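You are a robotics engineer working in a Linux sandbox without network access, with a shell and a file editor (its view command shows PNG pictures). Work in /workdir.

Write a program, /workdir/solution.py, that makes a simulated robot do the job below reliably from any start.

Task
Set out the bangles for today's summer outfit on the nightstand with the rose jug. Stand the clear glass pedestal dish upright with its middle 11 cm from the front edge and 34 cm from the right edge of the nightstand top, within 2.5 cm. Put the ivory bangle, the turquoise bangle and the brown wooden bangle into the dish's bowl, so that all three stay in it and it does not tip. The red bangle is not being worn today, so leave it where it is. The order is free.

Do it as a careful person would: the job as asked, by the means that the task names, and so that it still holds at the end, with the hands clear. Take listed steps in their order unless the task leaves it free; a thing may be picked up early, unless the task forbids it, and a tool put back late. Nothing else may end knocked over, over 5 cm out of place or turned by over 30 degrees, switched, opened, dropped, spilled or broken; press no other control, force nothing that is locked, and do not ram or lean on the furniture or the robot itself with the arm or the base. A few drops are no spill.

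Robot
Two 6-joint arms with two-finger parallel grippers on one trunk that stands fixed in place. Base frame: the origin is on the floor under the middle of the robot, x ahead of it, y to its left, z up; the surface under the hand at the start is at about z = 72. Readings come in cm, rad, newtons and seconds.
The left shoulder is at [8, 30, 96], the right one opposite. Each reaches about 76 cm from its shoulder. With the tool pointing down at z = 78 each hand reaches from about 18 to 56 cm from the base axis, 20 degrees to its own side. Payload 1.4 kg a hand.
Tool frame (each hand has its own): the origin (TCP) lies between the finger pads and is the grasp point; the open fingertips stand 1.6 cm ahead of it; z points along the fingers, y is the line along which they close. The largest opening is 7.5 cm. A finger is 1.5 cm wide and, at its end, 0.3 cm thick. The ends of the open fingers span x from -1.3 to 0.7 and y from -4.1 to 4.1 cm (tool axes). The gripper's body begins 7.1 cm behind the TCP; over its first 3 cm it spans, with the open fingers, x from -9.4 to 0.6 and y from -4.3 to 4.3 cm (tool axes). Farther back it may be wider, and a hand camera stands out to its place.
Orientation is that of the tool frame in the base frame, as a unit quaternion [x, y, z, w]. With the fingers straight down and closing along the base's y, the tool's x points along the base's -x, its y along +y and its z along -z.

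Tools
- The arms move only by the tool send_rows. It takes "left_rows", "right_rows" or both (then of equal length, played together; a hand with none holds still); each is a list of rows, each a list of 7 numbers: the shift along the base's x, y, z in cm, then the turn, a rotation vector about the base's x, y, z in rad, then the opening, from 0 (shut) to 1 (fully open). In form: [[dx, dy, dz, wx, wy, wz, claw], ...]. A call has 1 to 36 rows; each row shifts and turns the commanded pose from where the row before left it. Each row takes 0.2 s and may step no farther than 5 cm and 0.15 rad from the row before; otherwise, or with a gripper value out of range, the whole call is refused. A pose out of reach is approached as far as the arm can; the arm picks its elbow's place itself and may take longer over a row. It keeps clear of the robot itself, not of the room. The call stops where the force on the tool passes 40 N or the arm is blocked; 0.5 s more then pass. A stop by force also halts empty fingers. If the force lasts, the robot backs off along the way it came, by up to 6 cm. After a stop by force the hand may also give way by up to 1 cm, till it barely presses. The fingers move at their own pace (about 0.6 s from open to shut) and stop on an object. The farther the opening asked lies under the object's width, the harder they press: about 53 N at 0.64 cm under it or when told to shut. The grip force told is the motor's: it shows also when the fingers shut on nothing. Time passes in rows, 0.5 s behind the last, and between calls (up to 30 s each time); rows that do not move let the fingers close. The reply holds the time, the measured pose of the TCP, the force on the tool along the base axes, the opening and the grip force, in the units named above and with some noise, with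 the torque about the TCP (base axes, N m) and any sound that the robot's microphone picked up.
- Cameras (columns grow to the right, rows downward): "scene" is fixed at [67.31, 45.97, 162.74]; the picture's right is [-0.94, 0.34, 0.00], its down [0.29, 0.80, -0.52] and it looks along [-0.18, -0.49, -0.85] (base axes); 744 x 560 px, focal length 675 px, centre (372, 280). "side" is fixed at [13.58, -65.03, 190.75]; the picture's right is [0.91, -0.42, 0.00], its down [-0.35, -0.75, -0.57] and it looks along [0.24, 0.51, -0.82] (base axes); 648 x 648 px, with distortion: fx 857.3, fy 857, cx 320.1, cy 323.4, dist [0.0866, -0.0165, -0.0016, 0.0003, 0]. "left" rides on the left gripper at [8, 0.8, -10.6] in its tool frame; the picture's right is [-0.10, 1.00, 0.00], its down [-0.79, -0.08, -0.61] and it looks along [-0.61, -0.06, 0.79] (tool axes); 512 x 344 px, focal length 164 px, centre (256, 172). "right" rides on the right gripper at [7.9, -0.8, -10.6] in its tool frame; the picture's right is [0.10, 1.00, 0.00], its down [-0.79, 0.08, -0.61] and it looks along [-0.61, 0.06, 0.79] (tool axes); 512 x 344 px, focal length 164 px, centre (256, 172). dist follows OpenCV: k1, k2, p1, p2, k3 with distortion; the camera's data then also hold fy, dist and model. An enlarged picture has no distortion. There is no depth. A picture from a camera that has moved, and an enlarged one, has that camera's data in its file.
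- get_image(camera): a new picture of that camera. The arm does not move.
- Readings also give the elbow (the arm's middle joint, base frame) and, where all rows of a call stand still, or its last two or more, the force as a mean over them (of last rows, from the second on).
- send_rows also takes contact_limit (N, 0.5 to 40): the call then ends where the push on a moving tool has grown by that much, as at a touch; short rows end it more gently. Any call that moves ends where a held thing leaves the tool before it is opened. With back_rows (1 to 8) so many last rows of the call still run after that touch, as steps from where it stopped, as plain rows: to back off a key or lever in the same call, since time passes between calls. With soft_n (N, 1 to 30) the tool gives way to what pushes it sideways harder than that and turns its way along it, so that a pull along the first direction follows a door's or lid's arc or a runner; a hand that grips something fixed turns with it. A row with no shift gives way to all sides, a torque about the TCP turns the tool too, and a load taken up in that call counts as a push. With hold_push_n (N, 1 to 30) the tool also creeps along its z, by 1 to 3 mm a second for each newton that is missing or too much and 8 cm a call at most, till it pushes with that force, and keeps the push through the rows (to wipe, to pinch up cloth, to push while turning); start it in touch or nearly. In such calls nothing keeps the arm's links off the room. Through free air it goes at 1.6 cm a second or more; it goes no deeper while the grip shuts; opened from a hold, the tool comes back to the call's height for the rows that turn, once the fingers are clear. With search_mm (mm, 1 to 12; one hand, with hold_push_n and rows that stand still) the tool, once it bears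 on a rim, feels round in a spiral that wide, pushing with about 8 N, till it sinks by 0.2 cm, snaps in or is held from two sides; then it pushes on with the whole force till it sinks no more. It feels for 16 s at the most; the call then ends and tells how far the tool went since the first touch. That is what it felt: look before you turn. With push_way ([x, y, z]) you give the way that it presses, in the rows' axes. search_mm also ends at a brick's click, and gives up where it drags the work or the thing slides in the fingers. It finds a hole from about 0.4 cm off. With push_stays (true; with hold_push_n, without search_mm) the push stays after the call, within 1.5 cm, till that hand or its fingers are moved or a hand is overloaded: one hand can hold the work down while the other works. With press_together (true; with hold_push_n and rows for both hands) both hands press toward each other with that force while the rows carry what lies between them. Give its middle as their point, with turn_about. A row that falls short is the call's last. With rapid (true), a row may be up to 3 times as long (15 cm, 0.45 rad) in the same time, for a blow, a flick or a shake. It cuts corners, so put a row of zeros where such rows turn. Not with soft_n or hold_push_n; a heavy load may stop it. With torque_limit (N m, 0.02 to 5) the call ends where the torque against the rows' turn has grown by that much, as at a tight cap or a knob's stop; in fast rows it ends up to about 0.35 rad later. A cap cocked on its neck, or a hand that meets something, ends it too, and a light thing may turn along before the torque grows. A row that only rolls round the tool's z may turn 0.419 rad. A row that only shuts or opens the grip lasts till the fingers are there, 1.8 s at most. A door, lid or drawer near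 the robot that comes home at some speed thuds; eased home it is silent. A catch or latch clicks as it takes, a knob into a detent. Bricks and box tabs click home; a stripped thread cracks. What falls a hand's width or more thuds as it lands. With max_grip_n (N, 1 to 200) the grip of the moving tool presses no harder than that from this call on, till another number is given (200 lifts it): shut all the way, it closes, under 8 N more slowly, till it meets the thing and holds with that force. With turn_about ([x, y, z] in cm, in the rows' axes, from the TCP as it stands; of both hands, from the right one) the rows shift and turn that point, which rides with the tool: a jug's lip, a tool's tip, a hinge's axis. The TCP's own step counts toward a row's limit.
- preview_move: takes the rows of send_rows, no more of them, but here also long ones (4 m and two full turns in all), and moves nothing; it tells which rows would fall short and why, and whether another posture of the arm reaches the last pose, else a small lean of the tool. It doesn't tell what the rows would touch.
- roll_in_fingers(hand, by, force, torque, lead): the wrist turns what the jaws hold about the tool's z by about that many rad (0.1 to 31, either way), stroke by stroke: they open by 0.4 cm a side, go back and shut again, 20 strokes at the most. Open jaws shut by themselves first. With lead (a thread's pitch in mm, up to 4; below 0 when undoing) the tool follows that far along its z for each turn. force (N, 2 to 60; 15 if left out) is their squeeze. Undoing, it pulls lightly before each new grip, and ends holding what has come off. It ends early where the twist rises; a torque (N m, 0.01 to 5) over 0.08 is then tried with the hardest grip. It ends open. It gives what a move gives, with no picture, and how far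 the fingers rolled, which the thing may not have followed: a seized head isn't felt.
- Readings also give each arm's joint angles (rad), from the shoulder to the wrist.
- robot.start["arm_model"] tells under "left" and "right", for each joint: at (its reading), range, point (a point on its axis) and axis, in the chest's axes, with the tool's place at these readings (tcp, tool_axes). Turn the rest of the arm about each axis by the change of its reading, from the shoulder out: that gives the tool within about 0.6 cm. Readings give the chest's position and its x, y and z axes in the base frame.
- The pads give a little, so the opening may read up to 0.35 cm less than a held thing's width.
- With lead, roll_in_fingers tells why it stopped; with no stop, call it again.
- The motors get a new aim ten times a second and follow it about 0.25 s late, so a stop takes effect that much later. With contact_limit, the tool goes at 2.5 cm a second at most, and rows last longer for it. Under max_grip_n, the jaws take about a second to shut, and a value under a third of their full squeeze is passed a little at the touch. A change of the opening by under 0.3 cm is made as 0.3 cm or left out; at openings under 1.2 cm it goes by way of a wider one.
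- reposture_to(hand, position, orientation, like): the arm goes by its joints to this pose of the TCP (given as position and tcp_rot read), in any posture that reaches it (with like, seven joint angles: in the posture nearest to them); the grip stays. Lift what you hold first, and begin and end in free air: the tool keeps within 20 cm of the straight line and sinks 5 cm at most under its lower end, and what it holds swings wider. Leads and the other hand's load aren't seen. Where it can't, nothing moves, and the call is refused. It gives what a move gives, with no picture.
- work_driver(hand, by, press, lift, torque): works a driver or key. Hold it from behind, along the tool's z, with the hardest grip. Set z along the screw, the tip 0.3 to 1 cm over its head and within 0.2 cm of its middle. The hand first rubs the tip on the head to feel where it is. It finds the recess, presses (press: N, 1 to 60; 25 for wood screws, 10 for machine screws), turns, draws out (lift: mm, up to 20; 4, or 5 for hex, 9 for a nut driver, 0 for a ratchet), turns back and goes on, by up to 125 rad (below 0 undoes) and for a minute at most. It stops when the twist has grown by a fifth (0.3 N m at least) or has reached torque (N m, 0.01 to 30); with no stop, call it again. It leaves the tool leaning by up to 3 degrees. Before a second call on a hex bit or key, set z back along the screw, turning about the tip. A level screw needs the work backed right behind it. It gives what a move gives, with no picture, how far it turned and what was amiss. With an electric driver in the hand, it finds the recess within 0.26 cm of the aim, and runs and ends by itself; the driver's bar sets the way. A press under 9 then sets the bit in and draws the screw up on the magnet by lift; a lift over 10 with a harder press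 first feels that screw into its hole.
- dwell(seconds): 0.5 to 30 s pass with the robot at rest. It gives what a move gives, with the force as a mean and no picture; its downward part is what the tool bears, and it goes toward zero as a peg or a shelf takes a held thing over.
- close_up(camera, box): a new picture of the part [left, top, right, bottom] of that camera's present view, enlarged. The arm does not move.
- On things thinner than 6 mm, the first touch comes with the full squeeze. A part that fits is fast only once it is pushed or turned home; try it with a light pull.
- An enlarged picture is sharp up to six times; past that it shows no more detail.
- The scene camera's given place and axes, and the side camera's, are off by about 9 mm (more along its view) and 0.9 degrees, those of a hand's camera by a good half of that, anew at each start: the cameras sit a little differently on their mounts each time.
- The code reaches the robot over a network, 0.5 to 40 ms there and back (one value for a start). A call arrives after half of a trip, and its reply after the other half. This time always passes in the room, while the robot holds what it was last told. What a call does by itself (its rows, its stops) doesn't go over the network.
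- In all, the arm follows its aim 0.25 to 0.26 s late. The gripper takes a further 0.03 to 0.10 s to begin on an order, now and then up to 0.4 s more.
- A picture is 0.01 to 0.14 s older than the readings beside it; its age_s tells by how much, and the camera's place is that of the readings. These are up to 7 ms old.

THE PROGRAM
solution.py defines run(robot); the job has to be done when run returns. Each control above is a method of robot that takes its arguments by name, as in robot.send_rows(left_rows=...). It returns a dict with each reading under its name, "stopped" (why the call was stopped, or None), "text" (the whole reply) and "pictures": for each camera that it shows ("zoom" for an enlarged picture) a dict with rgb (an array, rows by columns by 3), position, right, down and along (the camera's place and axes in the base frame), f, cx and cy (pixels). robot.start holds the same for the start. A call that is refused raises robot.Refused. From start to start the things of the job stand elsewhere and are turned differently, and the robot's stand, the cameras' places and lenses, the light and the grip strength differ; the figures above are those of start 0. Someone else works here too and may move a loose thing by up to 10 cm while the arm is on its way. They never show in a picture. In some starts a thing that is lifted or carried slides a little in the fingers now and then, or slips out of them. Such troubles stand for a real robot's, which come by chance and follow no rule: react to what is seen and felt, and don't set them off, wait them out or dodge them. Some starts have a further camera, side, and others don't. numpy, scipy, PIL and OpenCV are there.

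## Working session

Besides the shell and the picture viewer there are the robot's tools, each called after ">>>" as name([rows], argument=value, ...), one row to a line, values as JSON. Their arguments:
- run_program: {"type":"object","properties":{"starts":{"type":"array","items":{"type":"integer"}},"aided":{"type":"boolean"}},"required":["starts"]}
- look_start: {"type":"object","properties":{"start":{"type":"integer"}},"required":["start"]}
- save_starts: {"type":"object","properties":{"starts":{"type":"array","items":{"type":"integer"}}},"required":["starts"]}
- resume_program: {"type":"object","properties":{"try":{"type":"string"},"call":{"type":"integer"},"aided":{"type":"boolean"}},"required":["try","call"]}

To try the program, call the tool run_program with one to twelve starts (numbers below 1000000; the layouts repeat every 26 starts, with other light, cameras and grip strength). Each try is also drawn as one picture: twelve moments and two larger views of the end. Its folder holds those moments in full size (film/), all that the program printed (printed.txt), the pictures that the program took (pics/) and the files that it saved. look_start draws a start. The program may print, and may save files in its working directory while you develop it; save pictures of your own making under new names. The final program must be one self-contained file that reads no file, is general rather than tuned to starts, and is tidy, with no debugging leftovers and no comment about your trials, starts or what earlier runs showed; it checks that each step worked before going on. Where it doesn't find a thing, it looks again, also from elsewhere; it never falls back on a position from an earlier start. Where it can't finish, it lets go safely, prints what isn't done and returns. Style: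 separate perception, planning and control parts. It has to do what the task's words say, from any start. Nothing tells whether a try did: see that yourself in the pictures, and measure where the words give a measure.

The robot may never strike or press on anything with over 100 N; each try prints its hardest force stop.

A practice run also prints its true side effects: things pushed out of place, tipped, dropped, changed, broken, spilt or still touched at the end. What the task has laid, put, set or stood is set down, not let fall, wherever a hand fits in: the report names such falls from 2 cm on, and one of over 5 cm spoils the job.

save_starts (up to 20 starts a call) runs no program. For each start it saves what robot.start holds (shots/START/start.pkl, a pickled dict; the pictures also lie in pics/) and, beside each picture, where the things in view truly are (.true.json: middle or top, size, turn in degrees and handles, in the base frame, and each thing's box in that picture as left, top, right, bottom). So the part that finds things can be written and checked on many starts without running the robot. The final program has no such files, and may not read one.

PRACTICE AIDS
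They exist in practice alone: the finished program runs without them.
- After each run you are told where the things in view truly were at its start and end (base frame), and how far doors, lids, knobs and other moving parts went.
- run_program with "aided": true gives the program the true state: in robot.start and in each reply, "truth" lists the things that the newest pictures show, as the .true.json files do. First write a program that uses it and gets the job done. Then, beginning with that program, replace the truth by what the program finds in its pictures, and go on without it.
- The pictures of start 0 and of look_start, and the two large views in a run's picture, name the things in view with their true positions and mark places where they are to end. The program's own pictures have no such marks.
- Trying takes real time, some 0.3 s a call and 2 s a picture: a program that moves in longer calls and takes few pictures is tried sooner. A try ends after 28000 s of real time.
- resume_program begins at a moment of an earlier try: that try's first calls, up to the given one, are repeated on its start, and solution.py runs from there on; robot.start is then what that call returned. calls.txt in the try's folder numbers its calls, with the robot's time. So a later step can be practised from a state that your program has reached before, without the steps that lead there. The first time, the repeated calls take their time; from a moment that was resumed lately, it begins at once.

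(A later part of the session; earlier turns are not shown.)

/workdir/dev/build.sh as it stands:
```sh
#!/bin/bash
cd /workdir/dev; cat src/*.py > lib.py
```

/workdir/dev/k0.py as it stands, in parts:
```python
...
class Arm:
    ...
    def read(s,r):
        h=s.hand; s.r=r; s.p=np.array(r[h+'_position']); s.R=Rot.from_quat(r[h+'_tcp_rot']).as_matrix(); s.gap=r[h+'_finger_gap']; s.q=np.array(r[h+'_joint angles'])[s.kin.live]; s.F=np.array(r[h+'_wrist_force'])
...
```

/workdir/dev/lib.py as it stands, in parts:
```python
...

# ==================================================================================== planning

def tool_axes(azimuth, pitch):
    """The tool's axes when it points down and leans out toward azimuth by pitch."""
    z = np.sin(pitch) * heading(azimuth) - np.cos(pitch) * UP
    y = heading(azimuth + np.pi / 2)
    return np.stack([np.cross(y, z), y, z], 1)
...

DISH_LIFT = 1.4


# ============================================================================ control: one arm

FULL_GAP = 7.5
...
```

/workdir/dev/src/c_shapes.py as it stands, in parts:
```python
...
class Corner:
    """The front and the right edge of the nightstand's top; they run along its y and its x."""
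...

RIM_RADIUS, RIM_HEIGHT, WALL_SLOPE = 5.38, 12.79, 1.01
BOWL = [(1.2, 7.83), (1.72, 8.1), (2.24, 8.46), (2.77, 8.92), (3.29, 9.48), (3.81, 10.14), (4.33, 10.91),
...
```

```bash
cd /workdir/dev && cat src/h_hand.py; cat dbg.py
```

```text
# ============================================================================ control: one arm

FULL_GAP = 7.5


class Hand:
    """One arm: its readings, how its true pose differs from them, and what it holds."""

    def __init__(self, robot, side):
        self.robot, self.side = robot, side
        self.kinematics = Kinematics(robot.start, side)
        self.take_readings(robot.start)
        self.opening = FULL_GAP
        self.mount = self.read.inverse() @ camera_pose(robot.start["pictures"][side])
        self.error = Pose()
        self.doubt = 0.05
        self.held = None
        self.out = None
        self.left = 1 if side == "left" else -1
        self.lookout = Pose([35, 23 * self.left, 100], tool_axes(-0.25 * self.left, 0.52))

    def take_readings(self, reply):
        axes = Rotation.from_quat(reply[self.side + "_tcp_rot"]).as_matrix()
        self.read = Pose(reply[self.side + "_position"], axes)
        self.gap = reply[self.side + "_finger_gap"]

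    @property
    def tool(self):
        return Pose(self.read.p + self.error.p, self.error.R @ self.read.R)

    def as_read(self, pose):
        return Pose(pose.p - self.error.p, self.error.R.T @ pose.R)

    def camera(self):
        pose = self.tool @ self.mount
        pose.expect([0.6] * 3 + [self.doubt] * 3)
        return pose

    def adopt(self, camera):
        """Corrects the tool's pose by a fitted pose of the hand's camera."""
        tool = camera @ self.mount.inverse()
        self.error = Pose(tool.p - self.read.p, tool.R @ self.read.R.T)
        self.doubt = 0.025

    def send(self, poses, speed, **options):
        """Sends the rows that lead from the tool's pose through these poses, at speed cm a row."""
        rows, last = [], self.tool
        for pose in poses:
            shift, spin = pose.p - last.p, turn_vector(pose.R @ last.R.T)
            count = int(max(norm(shift) / speed, norm(spin) / min(0.06 * speed, 0.14))) + 1
            rows += [[float(x) for x in (*shift / count, *spin / count, self.opening / FULL_GAP)]] * count
            last = pose
        for first in range(0, len(rows), 36):
            reply = self.robot.send_rows(**{self.side + "_rows": rows[first:first + 36]}, **options)
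            self.take_readings(reply)
            if reply["stopped"]:
                raise Trouble(reply["stopped"])

    def move(self, *poses, speed=1.0, within=1.0):
        """Goes through the poses, and makes up for the soft joints till it is within so much of the last."""
        self.send(poses, speed)
        pushed = 0
        for _ in range(8):
            short = norm(poses[-1].p - self.tool.p)
            if short < within:
                return
            pushed += short
            if pushed > 7:
                break
            self.send(poses[-1:], speed)
        if norm(poses[-1].p - self.tool.p) > within + 0.5:
            raise Trouble(f"the {self.side} hand does not get to its place")

    def lower(self, pose):
        """Steps down till the tool no longer follows; gives how far above pose it then is."""
        step, stuck = 0.25, 0
        for _ in range(40):
            height = self.tool.p[2] - pose.p[2]
            if height < -0.9 or stuck > (0.35 if height < 0.6 else 2.5):
                break
            aside = 0.5 * (pose.p - self.tool.p) * [1, 1, 0] * (height > 0.3)
            self.send([self.tool.shifted(aside - step * UP)], 1.0)
            sunk = height - (self.tool.p[2] - pose.p[2])
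            stuck = 0 if sunk > 0.55 * step else stuck + step - sunk
        return self.tool.p[2] - pose.p[2]

    def grip(self, opening, **options):
        self.opening = opening
        for _ in range(2):
            self.send([self.tool], 1.0, **options)


# ============================================================================ control: the job

GRIP_FORCE = 30
PINCHED = {DISH: (0.15, 1.1), LIFTED_BANGLE: (0.55, 1.6)}


class Job:
    """Looks, does the next thing that is not done, and looks again."""

    def __init__(self, robot):
        self.robot = robot
        self.scene = Scene()
        self.left, self.right = self.hands = Hand(robot, "left"), Hand(robot, "right")
        self.fixed_cameras = {name: camera_pose(picture) for name, picture in robot.start["pictures"].items()
                              if name in ("scene", "side")}
        for camera in self.fixed_cameras.values():
            camera.expect([0.6] * 3 + [0.01] * 3)
        self.barred = set()

    # ---------------------------------------------------------------------------------- looking

    def view(self, name, camera):
        return View(self.robot.get_image(camera=name)["pictures"][name], camera)

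    def zoom(self, name, view, camera, point, radius):
        """An enlarged view of the ball round a point, which is given in the frame of the whole view."""
        pixels = view.project(point + radius * circle(12) @ view.camera.R.T)
        low = np.clip(pixels.min(0), 0, view.size - 40)
        high = np.clip(pixels.max(0), low + 40, view.size)
        box = [int(x) for x in (*low, *high)]
        return View(self.robot.close_up(camera=name, box=box)["pictures"]["zoom"], camera)

    def calibrate(self, hand):
        """Finds the camera's place on the hand from pictures of the fingers."""
        pictures, gaps = [], []
        for opening in (3.2, FULL_GAP):
            hand.grip(opening)
            pictures.append(self.robot.close_up(camera=hand.side, box=[156, 100, 356, 234])["pictures"]["zoom"])
            gaps.append(hand.gap)
        mount, support = find_mount(pictures, gaps, hand.mount)
        if support > CONFIRMED:
            hand.mount = mount
        return support > CONFIRMED

    def first_views(self):
        """Brings the hands to their lookouts; gives views from the start and of the top's corner."""
        views = [View(picture, self.fixed_cameras[name]) for name, picture in self.robot.start["pictures"].items()
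                 if name in self.fixed_cameras]
        for hand in self.hands:
            views.append(View(self.robot.start["pictures"][hand.side], hand.camera()))
            hand.move(Pose([31, 30 * hand.left, 93], tool_axes(0, 0.1)), hand.lookout, speed=3)
            for azimuth in (0, 0.5, -0.3, None):
                if azimuth is None:
                    raise Trouble(f"the {hand.side} camera does not show the fingers")
                hand.move(Pose(hand.lookout.p, turn(azimuth * hand.left * UP) @ hand.lookout.R), speed=3)
                if self.calibrate(hand):
                    break
            hand.move(hand.lookout, speed=3)
        return views + [self.view_from(self.right, Pose([36, -24, 98], tool_axes(0.9, 0)))]

    def view_from(self, hand, pose):
        hand.move(pose, speed=3)
        view = self.view(hand.side, hand.camera())
        hand.move(hand.lookout, speed=3)
        return view

    def survey(self, views=()):
        """Brings the scene up to date, and looks from other places for what is missing."""
        cameras = {**self.fixed_cameras, **{hand.side: hand.camera() for hand in self.hands}}
        wholes = {name: self.view(name, camera) for name, camera in cameras.items()}
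        views = [*views, *wholes.values()]
        self.scene.update(views)
        for hand in self.hands:
            hand.adopt(cameras[hand.side])
        self.search_bowl(wholes)
        for y, azimuth in ((12, 0), (34, -0.6)):
            if self.scene.missing():
                views += [self.view_from(hand, Pose([34, y * hand.left, 104], tool_axes(azimuth * hand.left, 0.4)))
                          for hand in self.hands]
                self.scene.update(views)

    def search_bowl(self, wholes):
        lost = [name for name in self.scene.missing() if name in WORN]
        if lost and "dish" in self.scene.things:
            bowl = self.scene.things["dish"].p + RIM_HEIGHT * UP
            views = [self.zoom(name, view, view.camera, bowl, 8) for name, view in wholes.items()]
            for name in lost:
                self.scene.find_in_bowl(name, views)

    def locate(self, hand):
        """Corrects the hand's pose by the things that its camera shows; gives that view."""
        whole = self.view(hand.side, hand.camera())
        align(whole, self.scene.things.values())
        hand.adopt(whole.camera)
        return whole

    def look_at(self, hand, name):
        """Measures the hand against a thing; gives the close view."""
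        whole, thing = self.locate(hand), self.scene.things[name]
        middle, radius = (thing.p + 7 * UP, 9.5) if name == "dish" else (thing.p, 7)
        close = self.zoom(hand.side, whole, whole.camera, middle, radius)
        if not self.scene.track(name, whole, close):
            raise Trouble(f"the {name} is not where it was")
        hand.adopt(whole.camera)
        return close

    def look_at_load(self, hand):
        """Measures how a held thing sits in the fingers."""
        if not PINCHED[hand.held.shape][0] < hand.gap < PINCHED[hand.held.shape][1]:
            raise Trouble("the fingers do not hold it")
        whole = View(self.robot.start["pictures"][hand.side], hand.mount)
        middle, radius = (hand.held.to_world(7 * UP), 9.5) if hand.held.shape is DISH else (hand.held.p, 7)
        close = self.zoom(hand.side, whole, hand.mount, middle, radius)
        held = find_held(hand.held, close)
        if held.support(close) < 0.3:
            raise Trouble("what the fingers hold is not seen")
        hand.held = held

    # ----------------------------------------------------------------------------------- moving

    def travel(self, hand, pose, speed, rise=8):
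        poses, _, _ = Room(self.scene).way(balls(hand.held), hand.tool, pose, rise)
        hand.move(*poses, speed=speed, within=0.6)

    def approach(self, grasp, name, distances):
        """Brings the open fingers toward a thing, measuring at each distance; gives the corrected grasp pose."""
        hand, planned = grasp.hand, self.scene.things[name].p
        pose = grasp.take
        hand.grip(3.6)
        self.travel(hand, pose.shifted(distances[0] * grasp.out), 3)
        hand.out = grasp.out
        for distance in distances:
            hand.move(pose.shifted(distance * grasp.out), within=0.25)
            self.look_at(hand, name)
            pose = grasp.take.shifted(self.scene.things[name].p - planned)
            if norm(pose.p - grasp.take.p) > 2:
                raise Trouble(f"the {name} has moved")
        return pose

    def pinch(self, hand, name, shape, lift):
        hand.grip(0, max_grip_n=GRIP_FORCE)
        if not PINCHED[shape][0] < hand.gap < PINCHED[shape][1]:
            raise Trouble(f"the fingers missed the {name}")
        held = hand.tool.inverse() @ self.scene.things.pop(name)
        hand.held = Thing(shape, held.p, held.R)
        hand.move(hand.tool.shifted(lift * UP), speed=0.6, within=0.3)
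        self.look_at_load(hand)

    def set_down(self, hand, place):
        """Lowers the held thing onto the top with its origin at place, and lets go."""
        pose = placing(hand.tool, hand.held, place)
        hand.move(pose.shifted(1.3 * UP), speed=0.6, within=0.3)
        hand.lower(pose)
        self.let_go(hand, 3.6)

    def let_go(self, hand, opening):
        hand.out = -hand.tool.R[:, 2] if hand.held.shape is DISH else UP
        hand.held = None
        hand.grip(opening)

    def back_off(self, hand):
        if hand.out is not None:
            out, hand.out = hand.out, None
            hand.move(hand.tool.shifted(6 * out), speed=0.8)

    def withdraw(self, hand):
        """Puts down whatever the hand holds, and takes the hand back to its lookout."""
        if hand.held is not None and hand.gap < PINCHED[hand.held.shape][0]:
            self.let_go(hand, 3.6 if hand.held.shape is DISH else 1.8)
        elif hand.held is not None and hand.held.shape is DISH:
            self.set_down(hand, np.r_[(hand.tool @ hand.held).p[:2], TOP_Z])
        elif hand.held is not None:
            place = free_place(self.scene, hand.tool.p)
            self.travel(hand, placing(hand.tool, hand.held, place + 8 * UP), 2)
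            self.set_down(hand, place)
        elif hand.opening == 0:
            hand.grip(3.6)
        self.back_off(hand)
        if norm(hand.tool.p - hand.lookout.p) > 3:
            self.travel(hand, hand.lookout, 3)
        hand.grip(FULL_GAP)

    # ------------------------------------------------------------------------------------ steps

    def stand_dish(self):
        grasp = plan_dish(self.scene, self.hands, self.barred)
        hand, goal = grasp.hand, self.scene.goal
        hand.move(self.approach(grasp, "dish", (10, 4.5, 0)), within=0.15)
        self.pinch(hand, "dish", DISH, DISH_LIFT)
        start = placing(hand.tool, hand.held, np.r_[(hand.tool @ hand.held).p[:2], TOP_Z + DISH_LIFT])
        end = placing(grasp.leave, hand.held, goal + DISH_LIFT * UP)
        for pose in Room(self.scene).way(balls(hand.held), start, end, 0)[0]:
            middle = (pose @ hand.held).p
            hand.move(placing(pose, hand.held, middle), speed=0.7, within=0.4)
            self.locate(hand)
            self.look_at_load(hand)
        self.set_down(hand, goal)
        self.scene.things["dish"] = Thing(DISH, goal)

    def take_bangle(self, name, place):
        grasp = plan_bangle(self.scene, self.hands, self.barred, name, place)
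        hand = grasp.hand
        pose = self.approach(grasp, name, (8, 2.5))
        hand.move(pose.shifted(1.5 * UP), within=0.3)
        if hand.lower(pose) > 0.7:
            raise Trouble(f"the fingers came down on the {name}")
        self.pinch(hand, name, LIFTED_BANGLE, 2.5)
        return grasp

    def clear_bangle(self, name):
        place = free_place(self.scene, self.scene.things[name].p, name)
        grasp = self.take_bangle(name, place)
        self.travel(grasp.hand, placing(grasp.leave, grasp.hand.held, place + 3 * UP), 2)
        self.set_down(grasp.hand, place)

    def lay_bangle(self, name):
        scene = self.scene
        height = max(RIM_HEIGHT - 0.35, scene.pile_height() + BANGLE.tube + 0.35)
        grasp = self.take_bangle(name, scene.things["dish"].p + height * UP)
        hand = grasp.hand

        def over_bowl(above):
            pose = placing(grasp.leave, hand.held, scene.things["dish"].p + above * UP)
            aside = unit((pose.to_world(hand.held.p) - pose.p) @ pose.R * [0, 1, 0]) @ pose.R.T
            return pose.shifted(0.3 * aside * (above < RIM_HEIGHT))

        hover = max(RIM_HEIGHT, height) + 3
        back = unit((grasp.take.p - scene.things["dish"].p) * [1, 1, 0])
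        self.travel(hand, over_bowl(hover).shifted(11 * back), 2, 0)
        for above in (hover, max(RIM_HEIGHT + 1, height + 0.8)):
            self.look_at(hand, "dish")
            self.look_at_load(hand)
            hand.move(over_bowl(above), within=0.3)
        self.look_at(hand, "dish")
        self.look_at_load(hand)
        hand.move(over_bowl(height), speed=0.5, within=0.15)
        self.let_go(hand, hand.gap + 0.8)
        self.back_off(hand)
        if not scene.find_in_bowl(name, [self.look_at(hand, "dish")]):
            raise Trouble(f"the {name} is not seen in the bowl")

    def next_step(self):
        """The next thing to do, or None when there is nothing more that can be done."""
        scene = self.scene
        if any(name in STANDING for name in scene.missing()):
            return None
        lying = [name for name in WORN if name in scene.things]
        if scene.dish_error() > (2.1 if scene.in_bowl else 1.2):
            for name in lying:
                if norm(scene.things[name].p - scene.goal) < 9.5:
                    return lambda: self.clear_bangle(name)
            return self.stand_dish
        return (lambda: self.lay_bangle(lying[0])) if lying else None

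    def not_done(self):
        scene = self.scene
        things = [f"the {name} was not found" for name in scene.missing()]
        things += [f"the {name} is not in the bowl" for name in WORN if name in scene.things]
        if "dish" in scene.things and "nightstand" in scene.things and scene.dish_error() > 2.5:
            things.append(f"the dish stands {scene.dish_error():.1f} cm from its place")
        return things

    def attempt(self, action, *arguments):
        try:
            action(*arguments)
            return True
        except (Trouble, self.robot.Refused) as trouble:
            print("Trouble:", trouble)
            return False

    def work(self):
        self.survey(self.first_views())
        for _ in range(16):
            step = self.next_step()
            if step is None:
                break
            self.attempt(step)
            for hand in self.hands:
                any(self.attempt(self.withdraw, hand) for _ in range(3))
            self.survey()


def run(robot):
    job = Job(robot)
    job.attempt(job.work)
    print("Not done: " + "; ".join(job.not_done()) if job.not_done() else "Done.")
import lib, numpy as np, cv2, os, time, pickle, traceback
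from lib import *
from common import draw, sheet
np.set_printoptions(precision=2,suppress=True,linewidth=200)
TR={}; IMS=[]; ST={'n':0,'clock':0}
class Proxy:
    def __init__(s,r): s.r=r; s.start=r.start; s.Refused=r.Refused; s.up(r.start)
    def up(s,x):
        for t in x.get('truth',[]): TR[t['name']]=t
        ST['clock']=x.get('clock',ST['clock'])
    def __getattr__(s,k):
        f=getattr(s.r,k)
        def g(**kw):
            x=f(**kw); s.up(x); ST['n']+=1; ST['last']=x
            if x.get('stopped'): log('STOP',x['text'][:400])
            return x
        return g
F=None
def log(*a):
    F.write(f"[{ST['n']} {ST['clock']:.0f}s] "+' '.join(str(x) for x in a)+'\n'); F.flush()
def tr(name):
    t=TR.get('glass pedestal dish' if name=='dish' else name)
    return '' if t is None else f"TRUE {t['centre']} {t.get('tilt')}"
def keep(v,things,tag):
    im=draw(v,things); im=cv2.resize(im,(384,int(384*im.shape[0]/im.shape[1])),interpolation=cv2.INTER_AREA)[:258].copy()
    cv2.putText(im,f"{ST['n']} {tag}",(3,14),0,0.5,(255,255,0),1); IMS.append(im)
def wrap(o,name,after=None,before=None):
    f=getattr(o,name)
    def g(*a,**k):
        if before: before(*a,**k)
        r=f(*a,**k)
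        if after: after(r,*a,**k)
        return r
    setattr(o,name,g)
CUR={}
def hs(h): return f"tool {h.tool.p} err {h.error.p} {np.degrees(turn_vector(h.error.R)).round(1)} gap {h.gap}"
wrap(lib,'find_mount',lambda r,p,g,n: log('mount',r[0].p-n.p,round(r[1],2)))
def a_update(r,s,views):
    log('update',len(views),'views;',' '.join(f"{k[:5]}{t.p[:2].round(1)}{t.confirmation(views):.2f}" for k,t in s.things.items()),'bowl',list(s.in_bowl),'missing',s.missing(), 'dish_err %.2f'%s.dish_error() if 'dish' in s.things and 'nightstand' in s.things else '')
wrap(Scene,'update',a_update)
def a_track(r,s,name,whole,close):
    t=s.things[name]; log('track',name,r,t.p,'%.2f'%t.support(close),'cam',whole.camera.deviation()[:3],np.degrees(whole.camera.deviation()[3:]).round(1),tr(name)); keep(close,[t],name)
wrap(Scene,'track',a_track)
def a_held(r,t,v):
    log('held %.2f'%r.support(v),r.p,'d',r.p-t.p,'lean %.1f'%np.degrees(np.arccos(min(1,abs(r.R[:,2]@t.R[:,2])))),tr(CUR.get('name',''))); keep(v,[r],'held')
wrap(lib,'find_held',a_held)
def a_bowl(r,s,name,views):
    log('bowl',name,r,(s.in_bowl[name].p,round(np.degrees(s.in_bowl[name].tilt()))) if r else '',tr(name))
    t=[Thing(LIFTED_BANGLE,s.in_bowl[name].p+s.things['dish'].p,s.in_bowl[name].R)] if r else []
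    if r: log('   support',[round(t[0].support(v),2) for v in views])
    keep(views[-1],t,'bowl')
wrap(Scene,'find_in_bowl',a_bowl)
wrap(lib,'plan_dish',lambda r,*a: (CUR.update(name='dish'),log('PLAN dish',r.key,'%.1f'%r.cost)))
wrap(lib,'plan_bangle',lambda r,s,h,b,name,p: (CUR.update(name=name),log('PLAN',name,r.key,'%.1f'%r.cost)))
wrap(Room,'way',lambda r,s,b,st,e,rise: log('  way',st.p.round(1),[p.p.round(1) for p in r[0]],'cost %.0f clear %.1f'%r[1:]))
wrap(Hand,'lower',lambda r,h,p: log('lower %.2f'%r,hs(h),'off',h.tool.p-p.p,tr(CUR.get('name',''))))
wrap(Job,'let_go',lambda r,j,h,o: log('let go',hs(h),tr(CUR.get('name','')),tr('dish')),lambda j,h,o: log('before let go',(h.tool@h.held).p,'tilt %.1f'%np.degrees((h.tool@h.held).tilt()),tr(CUR.get('name',''))))
wrap(Job,'pinch',lambda r,j,h,*a: log('pinched',hs(h),tr(CUR['name'])))
wrap(Job,'locate',lambda r,j,h: log('  locate',hs(h)))
def run(robot):
    global F
    F=open('log.txt','w'); TR.clear(); IMS.clear(); ST.update(n=0,clock=0); t=time.time()
    lib.print=lambda *a: (log(*a),print(*a))
    try: lib.run(Proxy(robot))
    except Exception: log(traceback.format_exc()); raise
    finally:
        if IMS: sheet(IMS,6,'sheet.jpg')
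        log('real',round(time.time()-t))
```

```bash
cd /workdir/dev && python - <<'E'
import re
p='src/c_shapes.py'; s=open(p).read()
s=s.replace("RIM_RADIUS, RIM_HEIGHT, WALL_SLOPE =","CORNER = Corner()\nRIM_RADIUS, RIM_HEIGHT, WALL_SLOPE =")
open(p,'w').write(s)
p='src/f_kin.py'; s=open(p).read()
s=s.replace("\n\nDISH_LIFT = 1.4\n\n","\n").replace("== planning\n\n","== planning\n\nDISH_LIFT = 1.4\n\n\n")
open(p,'w').write(s)
E
./build.sh && python -c "import lib, dbg" && cat ../solution.py && tail -5 src/f_kin.py; python -m pyflakes lib.py 2>&1 | head; cat common.py
```

```text
import sys; sys.path.insert(0,'/workdir/dev')
from dbg import run
    room = Room(scene, *without)
    tight = np.maximum(7 - room.distance(places), 0) + np.maximum(13 - norm(places - scene.goal), 0)
    return places[(20 * tight + norm((places - near)[:, :2])).argmin()]


python3.13: No module named pyflakes
import pickle, json, numpy as np, cv2, glob, os
def load(n):
    s=pickle.load(open(f'/workdir/shots/{n}/start.pkl','rb'))
    T={}
    for f in glob.glob(f'/workdir/shots/{n}/pics/*.true.json'):
        for t in json.load(open(f))['things']: T[t['name']]=t
    return s,T
def sheet(ims,cols,path,scale=1):
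    h=max(i.shape[0] for i in ims); w=max(i.shape[1] for i in ims)
    rows=(len(ims)+cols-1)//cols
    S=np.zeros((rows*h,cols*w,3),np.uint8)
    for k,i in enumerate(ims):
        S[k//cols*h:k//cols*h+i.shape[0],k%cols*w:k%cols*w+i.shape[1]]=i
    if scale!=1: S=cv2.resize(S,None,fx=scale,fy=scale,interpolation=cv2.INTER_AREA if scale<1 else cv2.INTER_CUBIC)
    cv2.imwrite(path,S[:,:,::-1])
np.set_printoptions(precision=2,suppress=True,linewidth=170)
def draw(v,things,scale=1,im=None):
    im=np.ascontiguousarray(v.rgb.astype(np.uint8)) if im is None else im
    if scale!=1: im=cv2.resize(im,None,fx=scale,fy=scale,interpolation=cv2.INTER_CUBIC)
    for t in things:
        P,N,o,q,e=t.edges(v,0)
        for u,ok in zip((v.project(P)+.5)*scale-.5,(q>0.4)&(abs(o)<1.5*e)):
            if abs(u).max()<5000: cv2.circle(im,tuple(np.round(u*16).astype(int)),20,(0,255,0) if ok else (255,0,255),-1,cv2.LINE_AA,4)
    return im
def datasets():
    out={}
    for f in sorted(glob.glob('/workdir/runs/00[89]_start*/data.pkl')):
        n=int(f.split('start')[1].split('/')[0]); out[n]=f
    return out
def loadd(n):
    D=pickle.load(open(datasets()[n],'rb')); return D,load(n%26)[1]
```

>>> run_program(starts=[0], aided=true)

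```text
start 0: the program ran to its end; ended at 230 s after 251 calls; force stops 0; side effects: none; picture: runs/011_start0/film.png
truly, at the start (base frame, cm): glass pedestal dish middle [68.0, -6.5, 78.4], turned -90.0 degrees; right nightstand top top [45.0, -0.5, 72.0], turned -90.0 degrees; ivory bangle middle [41.7, -14.8, 72.5], turned 10.0 degrees; glass compote top [68.0, -6.5, 80.9], turned -90.0 degrees; turquoise bangle middle [40.7, 9.2, 72.5], turned 176.0 degrees; wooden bangle middle [47.3, 27.8, 72.5], turned 30.0 degrees; red bangle middle [42.0, -28.0, 72.6], turned -90.0 degrees; dried petal ball middle [64.5, -25.5, 84.8], turned -90.0 degrees; right bedside lamp middle [62.8, 20.9, 89.4], turned -90.0 degrees; lace doily middle [60.5, -25.5, 72.0], its own corners [[55.0, -15.2, 72.1], [50.2, -31.0, 72.1], [70.8, -31.0, 72.1], [70.9, -20.0, 72.1]], 100% lying open; rose jug middle [65.1, -27.1, 79.0], turned -70.0 degrees; white octagonal photo frame middle [61.6, 3.4, 81.5], turned -93.0 degrees; right lamp switch middle [69.2, 16.4, 77.1], turned to 12.0 degrees (shut -12.0, open 12.0)
truly, at the end (base frame, cm): glass pedestal dish middle [47.5, -2.9, 78.4], turned -68.0 degrees; right nightstand top top [45.0, -0.5, 72.0], turned -90.0 degrees; ivory bangle middle [47.5, -2.9, 83.1], turned 13.0 degrees; glass compote top [47.5, -2.9, 80.9], turned -68.0 degrees; turquoise bangle middle [47.1, -2.6, 84.1], turned 171.0 degrees; wooden bangle middle [46.9, -2.0, 85.1], turned -5.0 degrees; red bangle middle [42.0, -28.0, 72.6], turned -90.0 degrees; dried petal ball middle [64.5, -25.5, 84.8], turned -90.0 degrees; right bedside lamp middle [62.8, 20.9, 89.4], turned -90.0 degrees; rose jug middle [65.1, -27.1, 79.0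], turned -70.0 degrees; white octagonal photo frame middle [61.6, 3.4, 81.5], turned -93.0 degrees; lace doily middle [60.5, -25.5, 72.0], its own corners [[55.0, -15.2, 72.1], [50.2, -31.0, 72.1], [70.8, -31.0, 72.1], [70.9, -20.0, 72.1]], 100% lying open; right lamp switch middle [69.2, 16.4, 77.1], turned to 12.0 degrees (shut -12.0, open 12.0)
truly, parts that move: right lamp switch turns from -12 (shut) to 12 (open) degrees: 12 at the start, 12 to 12 on the way, 12 at the end; right felt-lined drawer slides from 0 (shut) to 270 (open) mm: 0 at the start, 0 to 0 on the way, 0 at the end; right pull-out tray slides from 0 (shut) to 260 (open) mm: 0 at the start, 0 to 0 on the way, 0 at the end; upper right bedside drawer slides from 0 (shut) to 300 (open) mm: 0 at the start, 0 to 0 on the way, 0 at the end
Done.
```

```bash
cd /workdir && cat runs/011_start0/log.txt | cut -c1-260; ls runs/011_start0
```

```text
[8 6s] mount [-0.09  0.13  0.22] 0.75
[17 14s] mount [-0.41  0.04 -0.36] 0.7
[25 19s] update 9 views; red b[ 41.8 -28.2]0.87 woode[47.  27.4]0.78 ivory[ 41.5 -15.1]0.93 turqu[40.4  8.8]0.90 night[ 35.8 -37.7]0.79 photo[56.7  3.4]0.88 jug[ 64.3 -25.7]0.51 lamp[62.4 20.6]0.56 dish[67.7 -6.7]0.69 bowl [] missing [] dish_err 21.23
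[25 19s]   way [ 64.1 -10.2  85.5] [array([ 59.8, -15.7,  85.5]), array([ 51.2, -16.8,  85.5]), array([44. , -7.9, 85.1])] cost 95 clear 1.6
[25 19s]   way [ 64.7 -10.6  85.2] [array([ 60.1, -15.8,  85.2]), array([ 52. , -17.2,  85.1]), array([44.6, -8.1, 84.9])] cost 95 clear 1.4
[25 19s]   way [ 64.9 -10.9  85.5] [array([ 53.4, -19.4,  85.5]), array([46.5, -9.8, 85.5]), array([44.8, -8.3, 85.1])] cost 135 clear 1.0
[25 19s]   way [64.  -9.9 85.2] [array([ 61.6, -14.9,  85.2]), array([ 51.3, -16.6,  85.2]), array([43.7, -7.6, 84.9])] cost 74 clear 1.9
[25 19s]   way [ 65.8 -11.3  85.5] [array([ 53.7, -18.5,  85.5]), array([46.5, -9.5, 85.5]), array([45.8, -8.6, 85.1])] cost 218 clear 0.6
[25 19s]   way [ 65.5 -11.1  85.2] [array([ 54.4, -19.5,  85.2]), array([ 52.3, -17. ,  85.2]), array([45.5, -8.5, 84.9])] cost 133 clear 1.0
[25 19s] PLAN dish ('right', np.float64(0.6), np.float64(0.85), np.float64(1.0)) 7.5
[27 40s]   way [ 35.1 -23.1  99.7] [array([ 42. , -18.3,  96.3]), array([ 48.9, -13.4,  92.9]), array([55.8, -8.5, 89.4])] cost 29 clear 3.9
[31 45s]   locate tool [55.62 -8.71 89.29] err [-0.21 -0.56 -0.3 ] [-1.7 -0.3 -0.8] gap 3.59
[32 45s] track dish True [67.62 -6.67 71.87] 0.45 cam [-0.09 -0.13 -0.19] [-0.2 -0.3 -0.7] TRUE [68.0, -6.5, 78.4] 0
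[35 48s]   locate tool [60.17 -8.82 86.42] err [-0.39 -0.19 -0.37] [-1.5 -0.1 -0.6] gap 3.59
[36 48s] track dish True [67.58 -6.67 71.87] 0.41 cam [-0.19  0.33 -0.03] [0.1 0.2 0.2] TRUE [68.0, -6.5, 78.4] 0
[38 49s]   locate tool [63.9  -9.73 84.02] err [-0.45 -0.07 -0.38] [-1.3  0.  -0.6] gap 3.59
[39 49s] track dish True [67.58 -6.67 71.88] 0.44 cam [-0.03  0.09 -0.01] [0.1 0.  0.1] TRUE [68.0, -6.5, 78.4] 0
[48 59s] held 0.38 [ 9.29 -1.84  9.13] d [ 0.31  0.64 -0.02] lean 5.2 TRUE [67.6, -5.9, 79.6] 3
[48 59s] pinched tool [64.06 -9.85 85.25] err [-0.43 -0.07 -0.38] [-1.5  0.  -0.5] gap 0.49 TRUE [67.6, -5.9, 79.6] 3
[48 59s]   way [65.2 -9.9 85.6] [array([ 62.7, -14.8,  85.6]), array([ 53. , -17.8,  85.6]), array([45. , -8.1, 85.2])] cost 103 clear 0.8
[51 62s]   locate tool [ 62.87 -14.79  85.91] err [-0.4  -0.11 -0.45] [-1.4 -0.5 -0.8] gap 0.49
[52 62s] held 0.53 [ 9.23 -1.83  8.94] d [-0.06  0.02 -0.19] lean 2.1 TRUE [65.7, -10.4, 80.2] 2
[54 66s]   locate tool [ 52.51 -17.97  85.85] err [-0.27 -0.39 -0.54] [-1.3 -0.  -0.2] gap 0.49
[55 66s] held 0.47 [ 9.21 -1.84  8.87] d [-0.03 -0.01 -0.07] lean 0.7 TRUE [55.0, -13.4, 80.2] 1
[58 72s]   locate tool [44.71 -8.37 85.73] err [ 0.02 -0.73 -0.24] [-1.5 -0.1 -0.6] gap 0.49
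[59 72s] held 0.54 [ 9.23 -1.84  8.83] d [ 0.02 -0.   -0.04] lean 0.3 TRUE [47.2, -3.8, 80.0] 2
[67 78s] lower 0.58 tool [44.87 -7.68 84.12] err [ 0.02 -0.73 -0.24] [-1.5 -0.1 -0.6] gap 0.49 off [0.29 0.22 0.58] TRUE [47.3, -2.9, 78.5] 2
[67 78s] before let go [47.16 -3.3  72.21] tilt 1.0 TRUE [47.3, -2.9, 78.5] 2
[69 80s] let go tool [45.16 -7.41 84.51] err [ 0.02 -0.73 -0.24] [-1.5 -0.1 -0.6] gap 3.59 TRUE [47.5, -2.9, 78.4] 0 TRUE [47.5, -2.9, 78.4] 0
[72 83s]   way [40.6 -7.4 87.9] [array([ 36.4, -17.8,  96.1]), array([ 35.8, -19.7,  97.6]), array([ 35., -23., 100.])] cost 24 clear 2.3
[79 88s] update 4 views; red b[ 41.8 -28.2]0.83 woode[47.  27.4]0.79 ivory[ 41.5 -15.1]0.87 turqu[40.4  8.9]0.89 night[ 35.8 -37.7]0.78 photo[56.7  3.4]0.80 jug[ 64.3 -25.7]0.50 lamp[62.4 20.6]0.55 dish[47.3 -3.2]0.57 bowl [] missing [] dish_err 0.80
[79 88s] PLAN ivory bangle ('right', np.float64(0.3), np.float64(0.0), np.float64(-1.0)) 9.6
[81 93s]   way [ 34.7 -22.6 100. ] [array([ 37.2, -21.2,  93.9]), array([ 39.8, -19.8,  87.8]), array([ 42.3, -18.4,  81.7])] cost 22 clear 4.9
[84 96s]   locate tool [ 42.33 -18.49  81.67] err [-0.11 -0.51 -0.08] [-1.7 -0.2 -0.2] gap 3.59
[85 96s] track ivory bangle True [ 41.5  -15.13  72.56] 0.73 cam [-0.15 -0.15  0.  ] [-0.2 -0.4  0.1] TRUE [41.7, -14.8, 72.5] 0
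[88 99s]   locate tool [ 42.52 -18.16  76.24] err [-0.05 -0.43 -0.09] [-1.6 -0.2 -0. ] gap 3.59
[89 99s] track ivory bangle True [ 41.52 -15.11  72.56] 0.71 cam [0.08 0.05 0.01] [0.1 0.1 0.2] TRUE [41.7, -14.8, 72.5] 0
[97 105s] lower -0.07 tool [ 42.19 -18.39  73.61] err [-0.05 -0.43 -0.08] [-1.6 -0.2 -0. ] gap 3.59 off [-0.17  0.   -0.07] TRUE [41.7, -14.8, 72.5] 0
[102 110s] held 0.68 [-0.05  3.39  1.36] d [-0.51  0.03  0.35] lean 1.1 TRUE [41.8, -14.7, 74.7] 1
[102 110s] pinched tool [ 42.78 -18.32  75.98] err [-0.05 -0.43 -0.08] [-1.6 -0.2 -0. ] gap 1.03 TRUE [41.8, -14.7, 74.7] 1
[102 110s]   way [ 42.8 -18.3  76. ] [array([ 43.5, -19. ,  82.4]), array([ 43.8, -18.9,  89. ]), array([ 45.4, -16.7,  89. ])] cost 22 clear 2.7
[105 114s]   locate tool [ 45.5  -16.61  89.13] err [ 0.09 -0.39 -0.08] [-1.6 -0.2 -0.1] gap 1.03
[106 114s] track dish True [47.53 -3.11 71.94] 0.53 cam [0.15 0.05 0.01] [-0.   0.  -0.1] TRUE [47.5, -2.9, 78.4] 0
[107 114s] held 0.63 [-0.02  3.37  1.33] d [ 0.03 -0.02 -0.04] lean 0.7 TRUE [43.9, -13.4, 87.9] 1
[109 118s]   locate tool [49.06 -6.17 89.09] err [ 0.18 -0.44 -0.13] [-2.   0.3  0.3] gap 1.03
[110 118s] track dish True [47.29 -3.23 71.95] 0.70 cam [-0.16 -0.07 -0.08] [-0.2  0.   0.1] TRUE [47.5, -2.9, 78.4] 0
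[111 118s] held 0.58 [-0.03  3.38  1.34] d [-0.01  0.01  0.01] lean 0.2 TRUE [47.5, -3.0, 87.8] 1
[113 119s]   locate tool [48.79 -6.18 87.28] err [-0.11 -0.48 -0.15] [-1.9 -0.3 -0.1] gap 1.03
[114 119s] track dish True [47.29 -3.22 71.96] 0.66 cam [-0.11  0.05  0.01] [-0.1 -0.2 -0.1] TRUE [47.5, -2.9, 78.4] 0
[115 119s] held 0.61 [-0.08  3.44  1.47] d [-0.06  0.06  0.14] lean 0.9 TRUE [47.5, -2.9, 86.0] 1
[117 121s] before let go [47.14 -2.94 84.39] tilt 0.1 TRUE [47.3, -2.9, 84.6] 1
[119 123s] let go tool [48.61 -6.1  85.73] err [-0.12 -0.46 -0.15] [-1.9 -0.4 -0.1] gap 1.84 TRUE [47.4, -2.9, 83.1] 3 TRUE [47.5, -2.9, 78.4] 0
[121 125s]   locate tool [48.39 -6.15 90.69] err [-0.15 -0.45 -0.31] [-1.9 -0.  -0.1] gap 1.84
[122 125s] track dish True [47.15 -3.31 71.95] 0.68 cam [-0.06  0.01 -0.07] [-0.1  0.2 -0. ] TRUE [47.5, -2.9, 78.4] 0
[122 125s] bowl ivory bangle True (array([-0.06, -0.01, 11.05]), 1) TRUE [47.4, -2.9, 83.1] 3
[122 125s]    support [0.75]
[124 127s]   way [48.3 -6.2 90.7] [array([ 43.9, -11.8,  93.8]), array([ 39.4, -17.4,  96.9]), array([ 35., -23., 100.])] cost 25 clear 4.0
[132 132s] update 4 views; red b[ 41.8 -28.2]0.81 woode[47.  27.4]0.81 turqu[40.4  8.9]0.88 night[ 35.8 -37.7]0.79 photo[56.7  3.4]0.79 jug[ 64.3 -25.7]0.50 lamp[62.4 20.6]0.55 dish[47.3 -3.2]0.62 bowl ['ivory bangle'] missing [] dish_err 0.79
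[132 132s] PLAN turquoise bangle ('left', np.float64(0.54), np.float64(0.0), np.float64(1.0)) 11.8
[134 136s]   way [34.8 22.7 99.8] [array([37.1, 19.1, 93.7]), array([39.4, 15.5, 87.7]), array([41.7, 12. , 81.7])] cost 24 clear 5.9
[137 139s]   locate tool [42.15 12.44 81.76] err [-0.06  0.28 -0.56] [ 2.6  0.2 -4.7] gap 3.59
[138 139s] track turquoise bangle True [40.34  8.88 72.57] 0.83 cam [ 0.16  0.39 -0.01] [ 0.5 -0.7  0.2] TRUE [40.7, 9.2, 72.5] 0
[141 142s]   locate tool [41.74 11.99 76.17] err [-0.03  0.4  -0.45] [ 2.6  0.5 -5.4] gap 3.59
[142 142s] track turquoise bangle True [40.35  8.94 72.55] 0.78 cam [0.15 0.28 0.1 ] [-0.   0.1 -0.7] TRUE [40.7, 9.2, 72.5] 0
[151 149s] lower 0.05 tool [41.63 12.06 73.69] err [-0.01  0.44 -0.46] [ 2.6  0.3 -5.4] gap 3.59 off [-0.05 -0.    0.05] TRUE [40.7, 9.2, 72.5] 0
[156 154s] held 0.68 [-0.   -3.41  1.45] d [-0.49  0.07  0.43] lean 1.2 TRUE [40.9, 9.2, 74.7] 1
[156 154s] pinched tool [41.86 12.05 76.03] err [-0.01  0.44 -0.46] [ 2.6  0.3 -5.4] gap 0.97 TRUE [40.9, 9.2, 74.7] 1
[156 154s]   way [41.9 12.  76. ] [array([43.3, 13.1, 82.5]), array([44.4, 12.6, 89. ]), array([45.1, 10.3, 89. ])] cost 23 clear 2.6
[159 158s]   locate tool [45.58  9.88 89.29] err [ 0.34  0.28 -0.48] [ 2.5  1.1 -4.9] gap 0.97
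[160 158s] track dish True [47.5  -3.23 71.97] 0.62 cam [ 0.14 -0.17 -0.15] [-0.2  0.2  0.5] TRUE [47.5, -2.9, 78.4] 0
[161 158s] held 0.60 [-0.08 -3.55  1.58] d [-0.07 -0.13  0.13] lean 1.2 TRUE [43.8, 7.2, 87.9] 1
[163 161s]   locate tool [49.24  0.34 89.01] err [ 0.49  0.46 -0.71] [ 2.9  0.9 -5.3] gap 0.97
[164 161s] track dish True [47.27 -3.15 71.94] 0.77 cam [ 0.06  0.13 -0.02] [ 0.5 -0.1 -0.2] TRUE [47.5, -2.9, 78.4] 0
[165 161s] held 0.56 [-0.08 -3.53  1.6 ] d [0.   0.01 0.01] lean 0.2 TRUE [47.5, -2.2, 87.8] 3
[168 163s]   locate tool [48.86  0.14 87.17] err [ 0.26  0.59 -0.7 ] [ 3.   0.5 -5. ] gap 0.97
[169 163s] track dish True [47.24 -3.16 71.94] 0.69 cam [-0.04  0.05 -0.  ] [ 0.1 -0.2  0.1] TRUE [47.5, -2.9, 78.4] 0
[170 163s] held 0.55 [-0.09 -3.56  1.63] d [-0.02 -0.03  0.03] lean 0.5 TRUE [47.4, -2.5, 86.0] 2
[179 170s] before let go [46.82 -3.32 84.32] tilt 0.5 TRUE [46.9, -2.6, 84.4] 3
[181 172s] let go tool [48.45 -0.02 85.85] err [ 0.21  0.56 -0.7 ] [ 3.   0.4 -4.9] gap 1.78 TRUE [47.0, -2.5, 84.1] 3 TRUE [47.5, -2.9, 78.4] 0
[183 174s]   locate tool [48.56 -0.14 91.56] err [ 0.13  0.51 -0.89] [ 2.8  0.4 -4.9] gap 1.78
[184 174s] track dish True [47.29 -3.19 71.95] 0.75 cam [-0.03 -0.06 -0.18] [-0.1  0.  -0. ] TRUE [47.5, -2.9, 78.4] 0
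[184 174s] bowl turquoise bangle True (array([-0.48,  0.15, 11.83]), 2) TRUE [47.0, -2.5, 84.1] 3
[184 174s]    support [0.72]
[184 174s]   way [48.6 -0.2 91.6] [array([44.1,  7.6, 94.4]), array([39.5, 15.3, 97.2]), array([ 35.,  23., 100.])] cost 30 clear 4.9
[194 181s] update 4 views; red b[ 41.8 -28.2]0.81 woode[47.  27.4]0.80 night[ 35.8 -37.7]0.78 photo[56.7  3.4]0.77 jug[ 64.3 -25.7]0.50 lamp[62.4 20.6]0.55 dish[47.3 -3.1]0.62 bowl ['ivory bangle', 'turquoise bangle'] missing [] dish_err 0.81
[194 181s] PLAN wooden bangle ('left', np.float64(0.54), np.float64(0.0), np.float64(1.0)) 11.9
[196 186s]   way [ 34.3  22.3 100.1] [array([38.4, 25.1, 94. ]), array([42.5, 27.9, 87.8]), array([46.7, 30.8, 81.7])] cost 25 clear 4.2
[199 190s]   locate tool [46.56 30.48 81.86] err [-0.43 -0.5  -0.38] [ 1.9  1.5 -4.9] gap 3.59
[200 190s] track wooden bangle True [46.85 27.4  72.62] 0.73 cam [-0.19 -0.36  0.39] [-0.2  0.6  0.4] TRUE [47.3, 27.8, 72.5] 0
[203 192s]   locate tool [46.61 30.84 76.21] err [-0.56 -0.54 -0.31] [ 2.3  1.4 -4.6] gap 3.59
[204 192s] track wooden bangle True [46.69 27.44 72.62] 0.75 cam [-0.16 -0.06  0.08] [0.2 0.2 0.2] TRUE [47.3, 27.8, 72.5] 0
[212 198s] lower 0.15 tool [46.36 30.83 73.84] err [-0.71 -0.51 -0.3 ] [ 2.2  1.7 -4.5] gap 3.59 off [-0.04  0.02  0.15] TRUE [47.3, 27.8, 72.5] 0
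[218 204s] held 0.62 [ 0.03 -3.4   1.48] d [-0.36  0.01  0.3 ] lean 0.8 TRUE [47.7, 28.0, 74.9] 1
[218 204s] pinched tool [46.8  30.82 76.39] err [-0.71 -0.51 -0.3 ] [ 2.2  1.7 -4.5] gap 0.92 TRUE [47.7, 28.0, 74.9] 1
[218 204s]   way [46.8 30.8 76.4] [array([44.3, 21.3, 82.7]), array([44.6, 13. , 88.9]), array([48.7, 10.9, 89.6])] cost 35 clear 2.8
[221 209s]   locate tool [49.83 11.55 89.64] err [ 0.18  0.15 -0.65] [ 2.1  0.7 -5.2] gap 0.92
[222 209s] track dish True [47.25 -3.15 71.94] 0.69 cam [ 0.74  0.84 -0.56] [-0.2 -1.2 -0.7] TRUE [47.5, -2.9, 78.4] 0
[223 209s] held 0.53 [-0.15 -3.51  1.83] d [-0.19 -0.11  0.35] lean 1.3 TRUE [48.3, 9.0, 88.5] 1
[226 213s]   locate tool [48.75  0.58 89.64] err [ 0.2   0.53 -0.77] [ 2.7  0.3 -5. ] gap 0.92
[227 213s] track dish True [47.27 -3.17 71.93] 0.80 cam [ 0.13  0.22 -0.04] [ 0.6 -0.2  0.2] TRUE [47.5, -2.9, 78.4] 0
[228 213s] held 0.54 [-0.14 -3.52  1.84] d [ 0.02 -0.01  0.01] lean 0.7 TRUE [47.3, -2.0, 88.5] 2
[231 215s]   locate tool [48.74  0.25 87.42] err [ 0.23  0.55 -0.72] [ 3.   0.4 -4.8] gap 0.92
[232 215s] track dish True [47.27 -3.19 71.92] 0.71 cam [-0.02 -0.01  0.04] [ 0.3 -0.1  0.1] TRUE [47.5, -2.9, 78.4] 0
[233 215s] held 0.61 [-0.19 -3.93  2.84] d [-0.06 -0.41  1.01] lean 8.7 TRUE [47.3, -2.3, 86.2] 2
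[236 219s] before let go [47.13 -3.2  85.33] tilt 0.1 TRUE [46.7, -1.8, 86.2] 7
[238 221s] let go tool [48.14  1.13 87.56] err [ 0.2   0.55 -0.74] [ 3.   0.3 -4.8] gap 1.7 TRUE [46.9, -2.0, 85.1] 1 TRUE [47.5, -2.9, 78.4] 0
[240 223s]   locate tool [48.03  0.86 92.83] err [ 0.14  0.2  -1.05] [ 3.4 -0.  -4.8] gap 1.7
[241 223s] track dish True [47.29 -3.18 71.91] 0.64 cam [-0.11 -0.36 -0.31] [ 0.4 -0.4 -0. ] TRUE [47.5, -2.9, 78.4] 0
[241 223s] bowl wooden bangle True (array([-0.51,  0.65, 12.78]), 2) TRUE [46.9, -2.0, 85.1] 1
[241 223s]    support [0.76]
[241 223s]   way [48.   0.9 92.8] [array([43.7,  8.2, 95.2]), array([39.3, 15.6, 97.6]), array([ 35.,  23., 100.])] cost 28 clear 6.2
[251 230s] update 4 views; red b[ 41.8 -28.2]0.82 night[ 35.8 -37.7]0.78 photo[56.7  3.4]0.78 jug[ 64.3 -25.7]0.50 lamp[62.4 20.6]0.57 dish[47.3 -3.1]0.61 bowl ['ivory bangle', 'turquoise bangle', 'wooden bangle'] missing [] dish_err 0.84
[251 230s] Done.
[251 230s] real 320
calls.txt
film
film.png
log.txt
pics
printed.txt
sheet.jpg
solution.py
```

View /workdir/runs/011_start0/film.png

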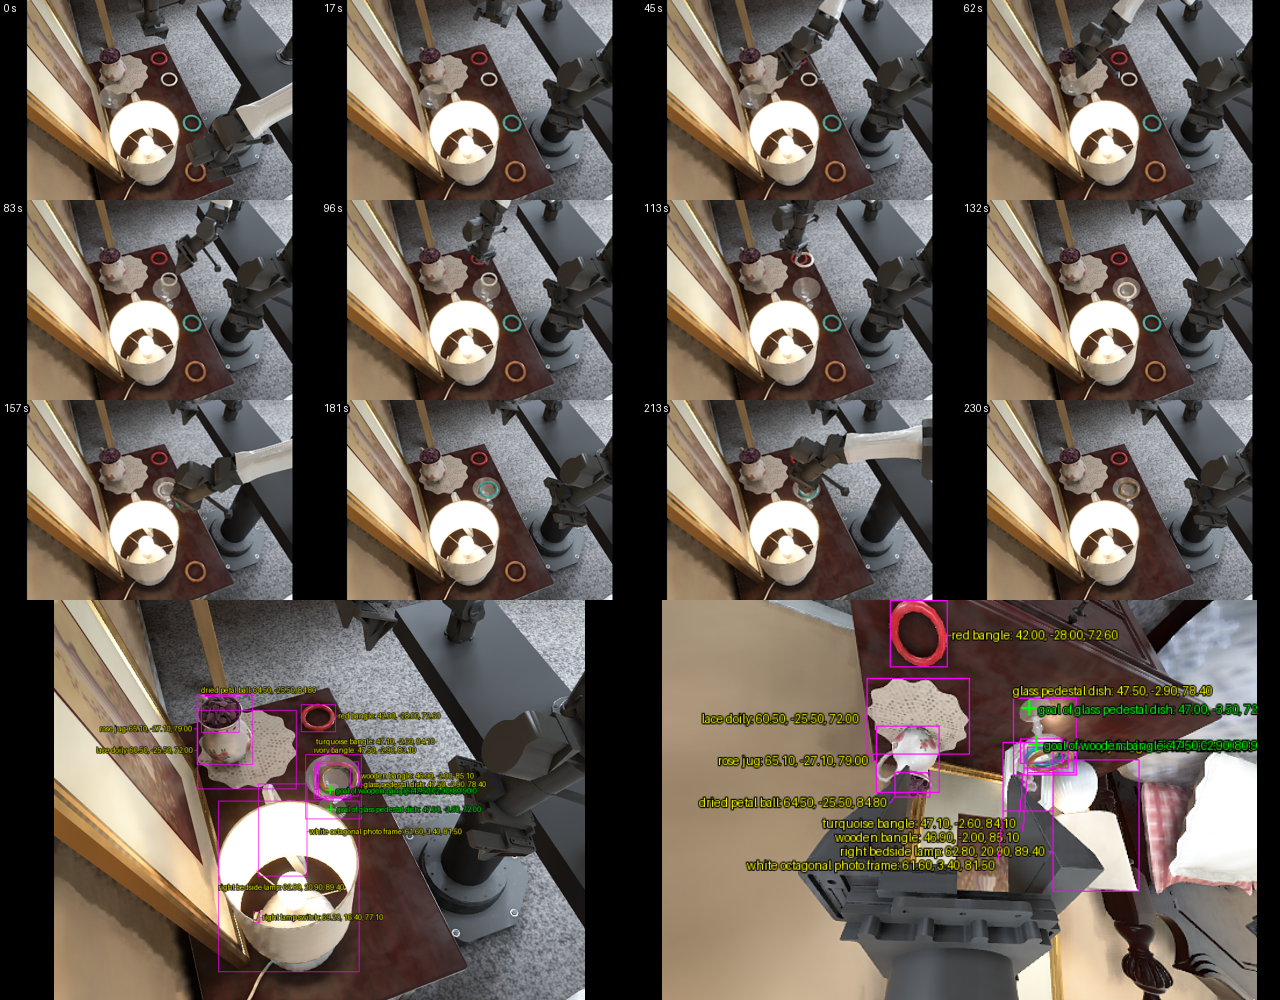

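View /workdir/runs/011_start0/sheet.jpg

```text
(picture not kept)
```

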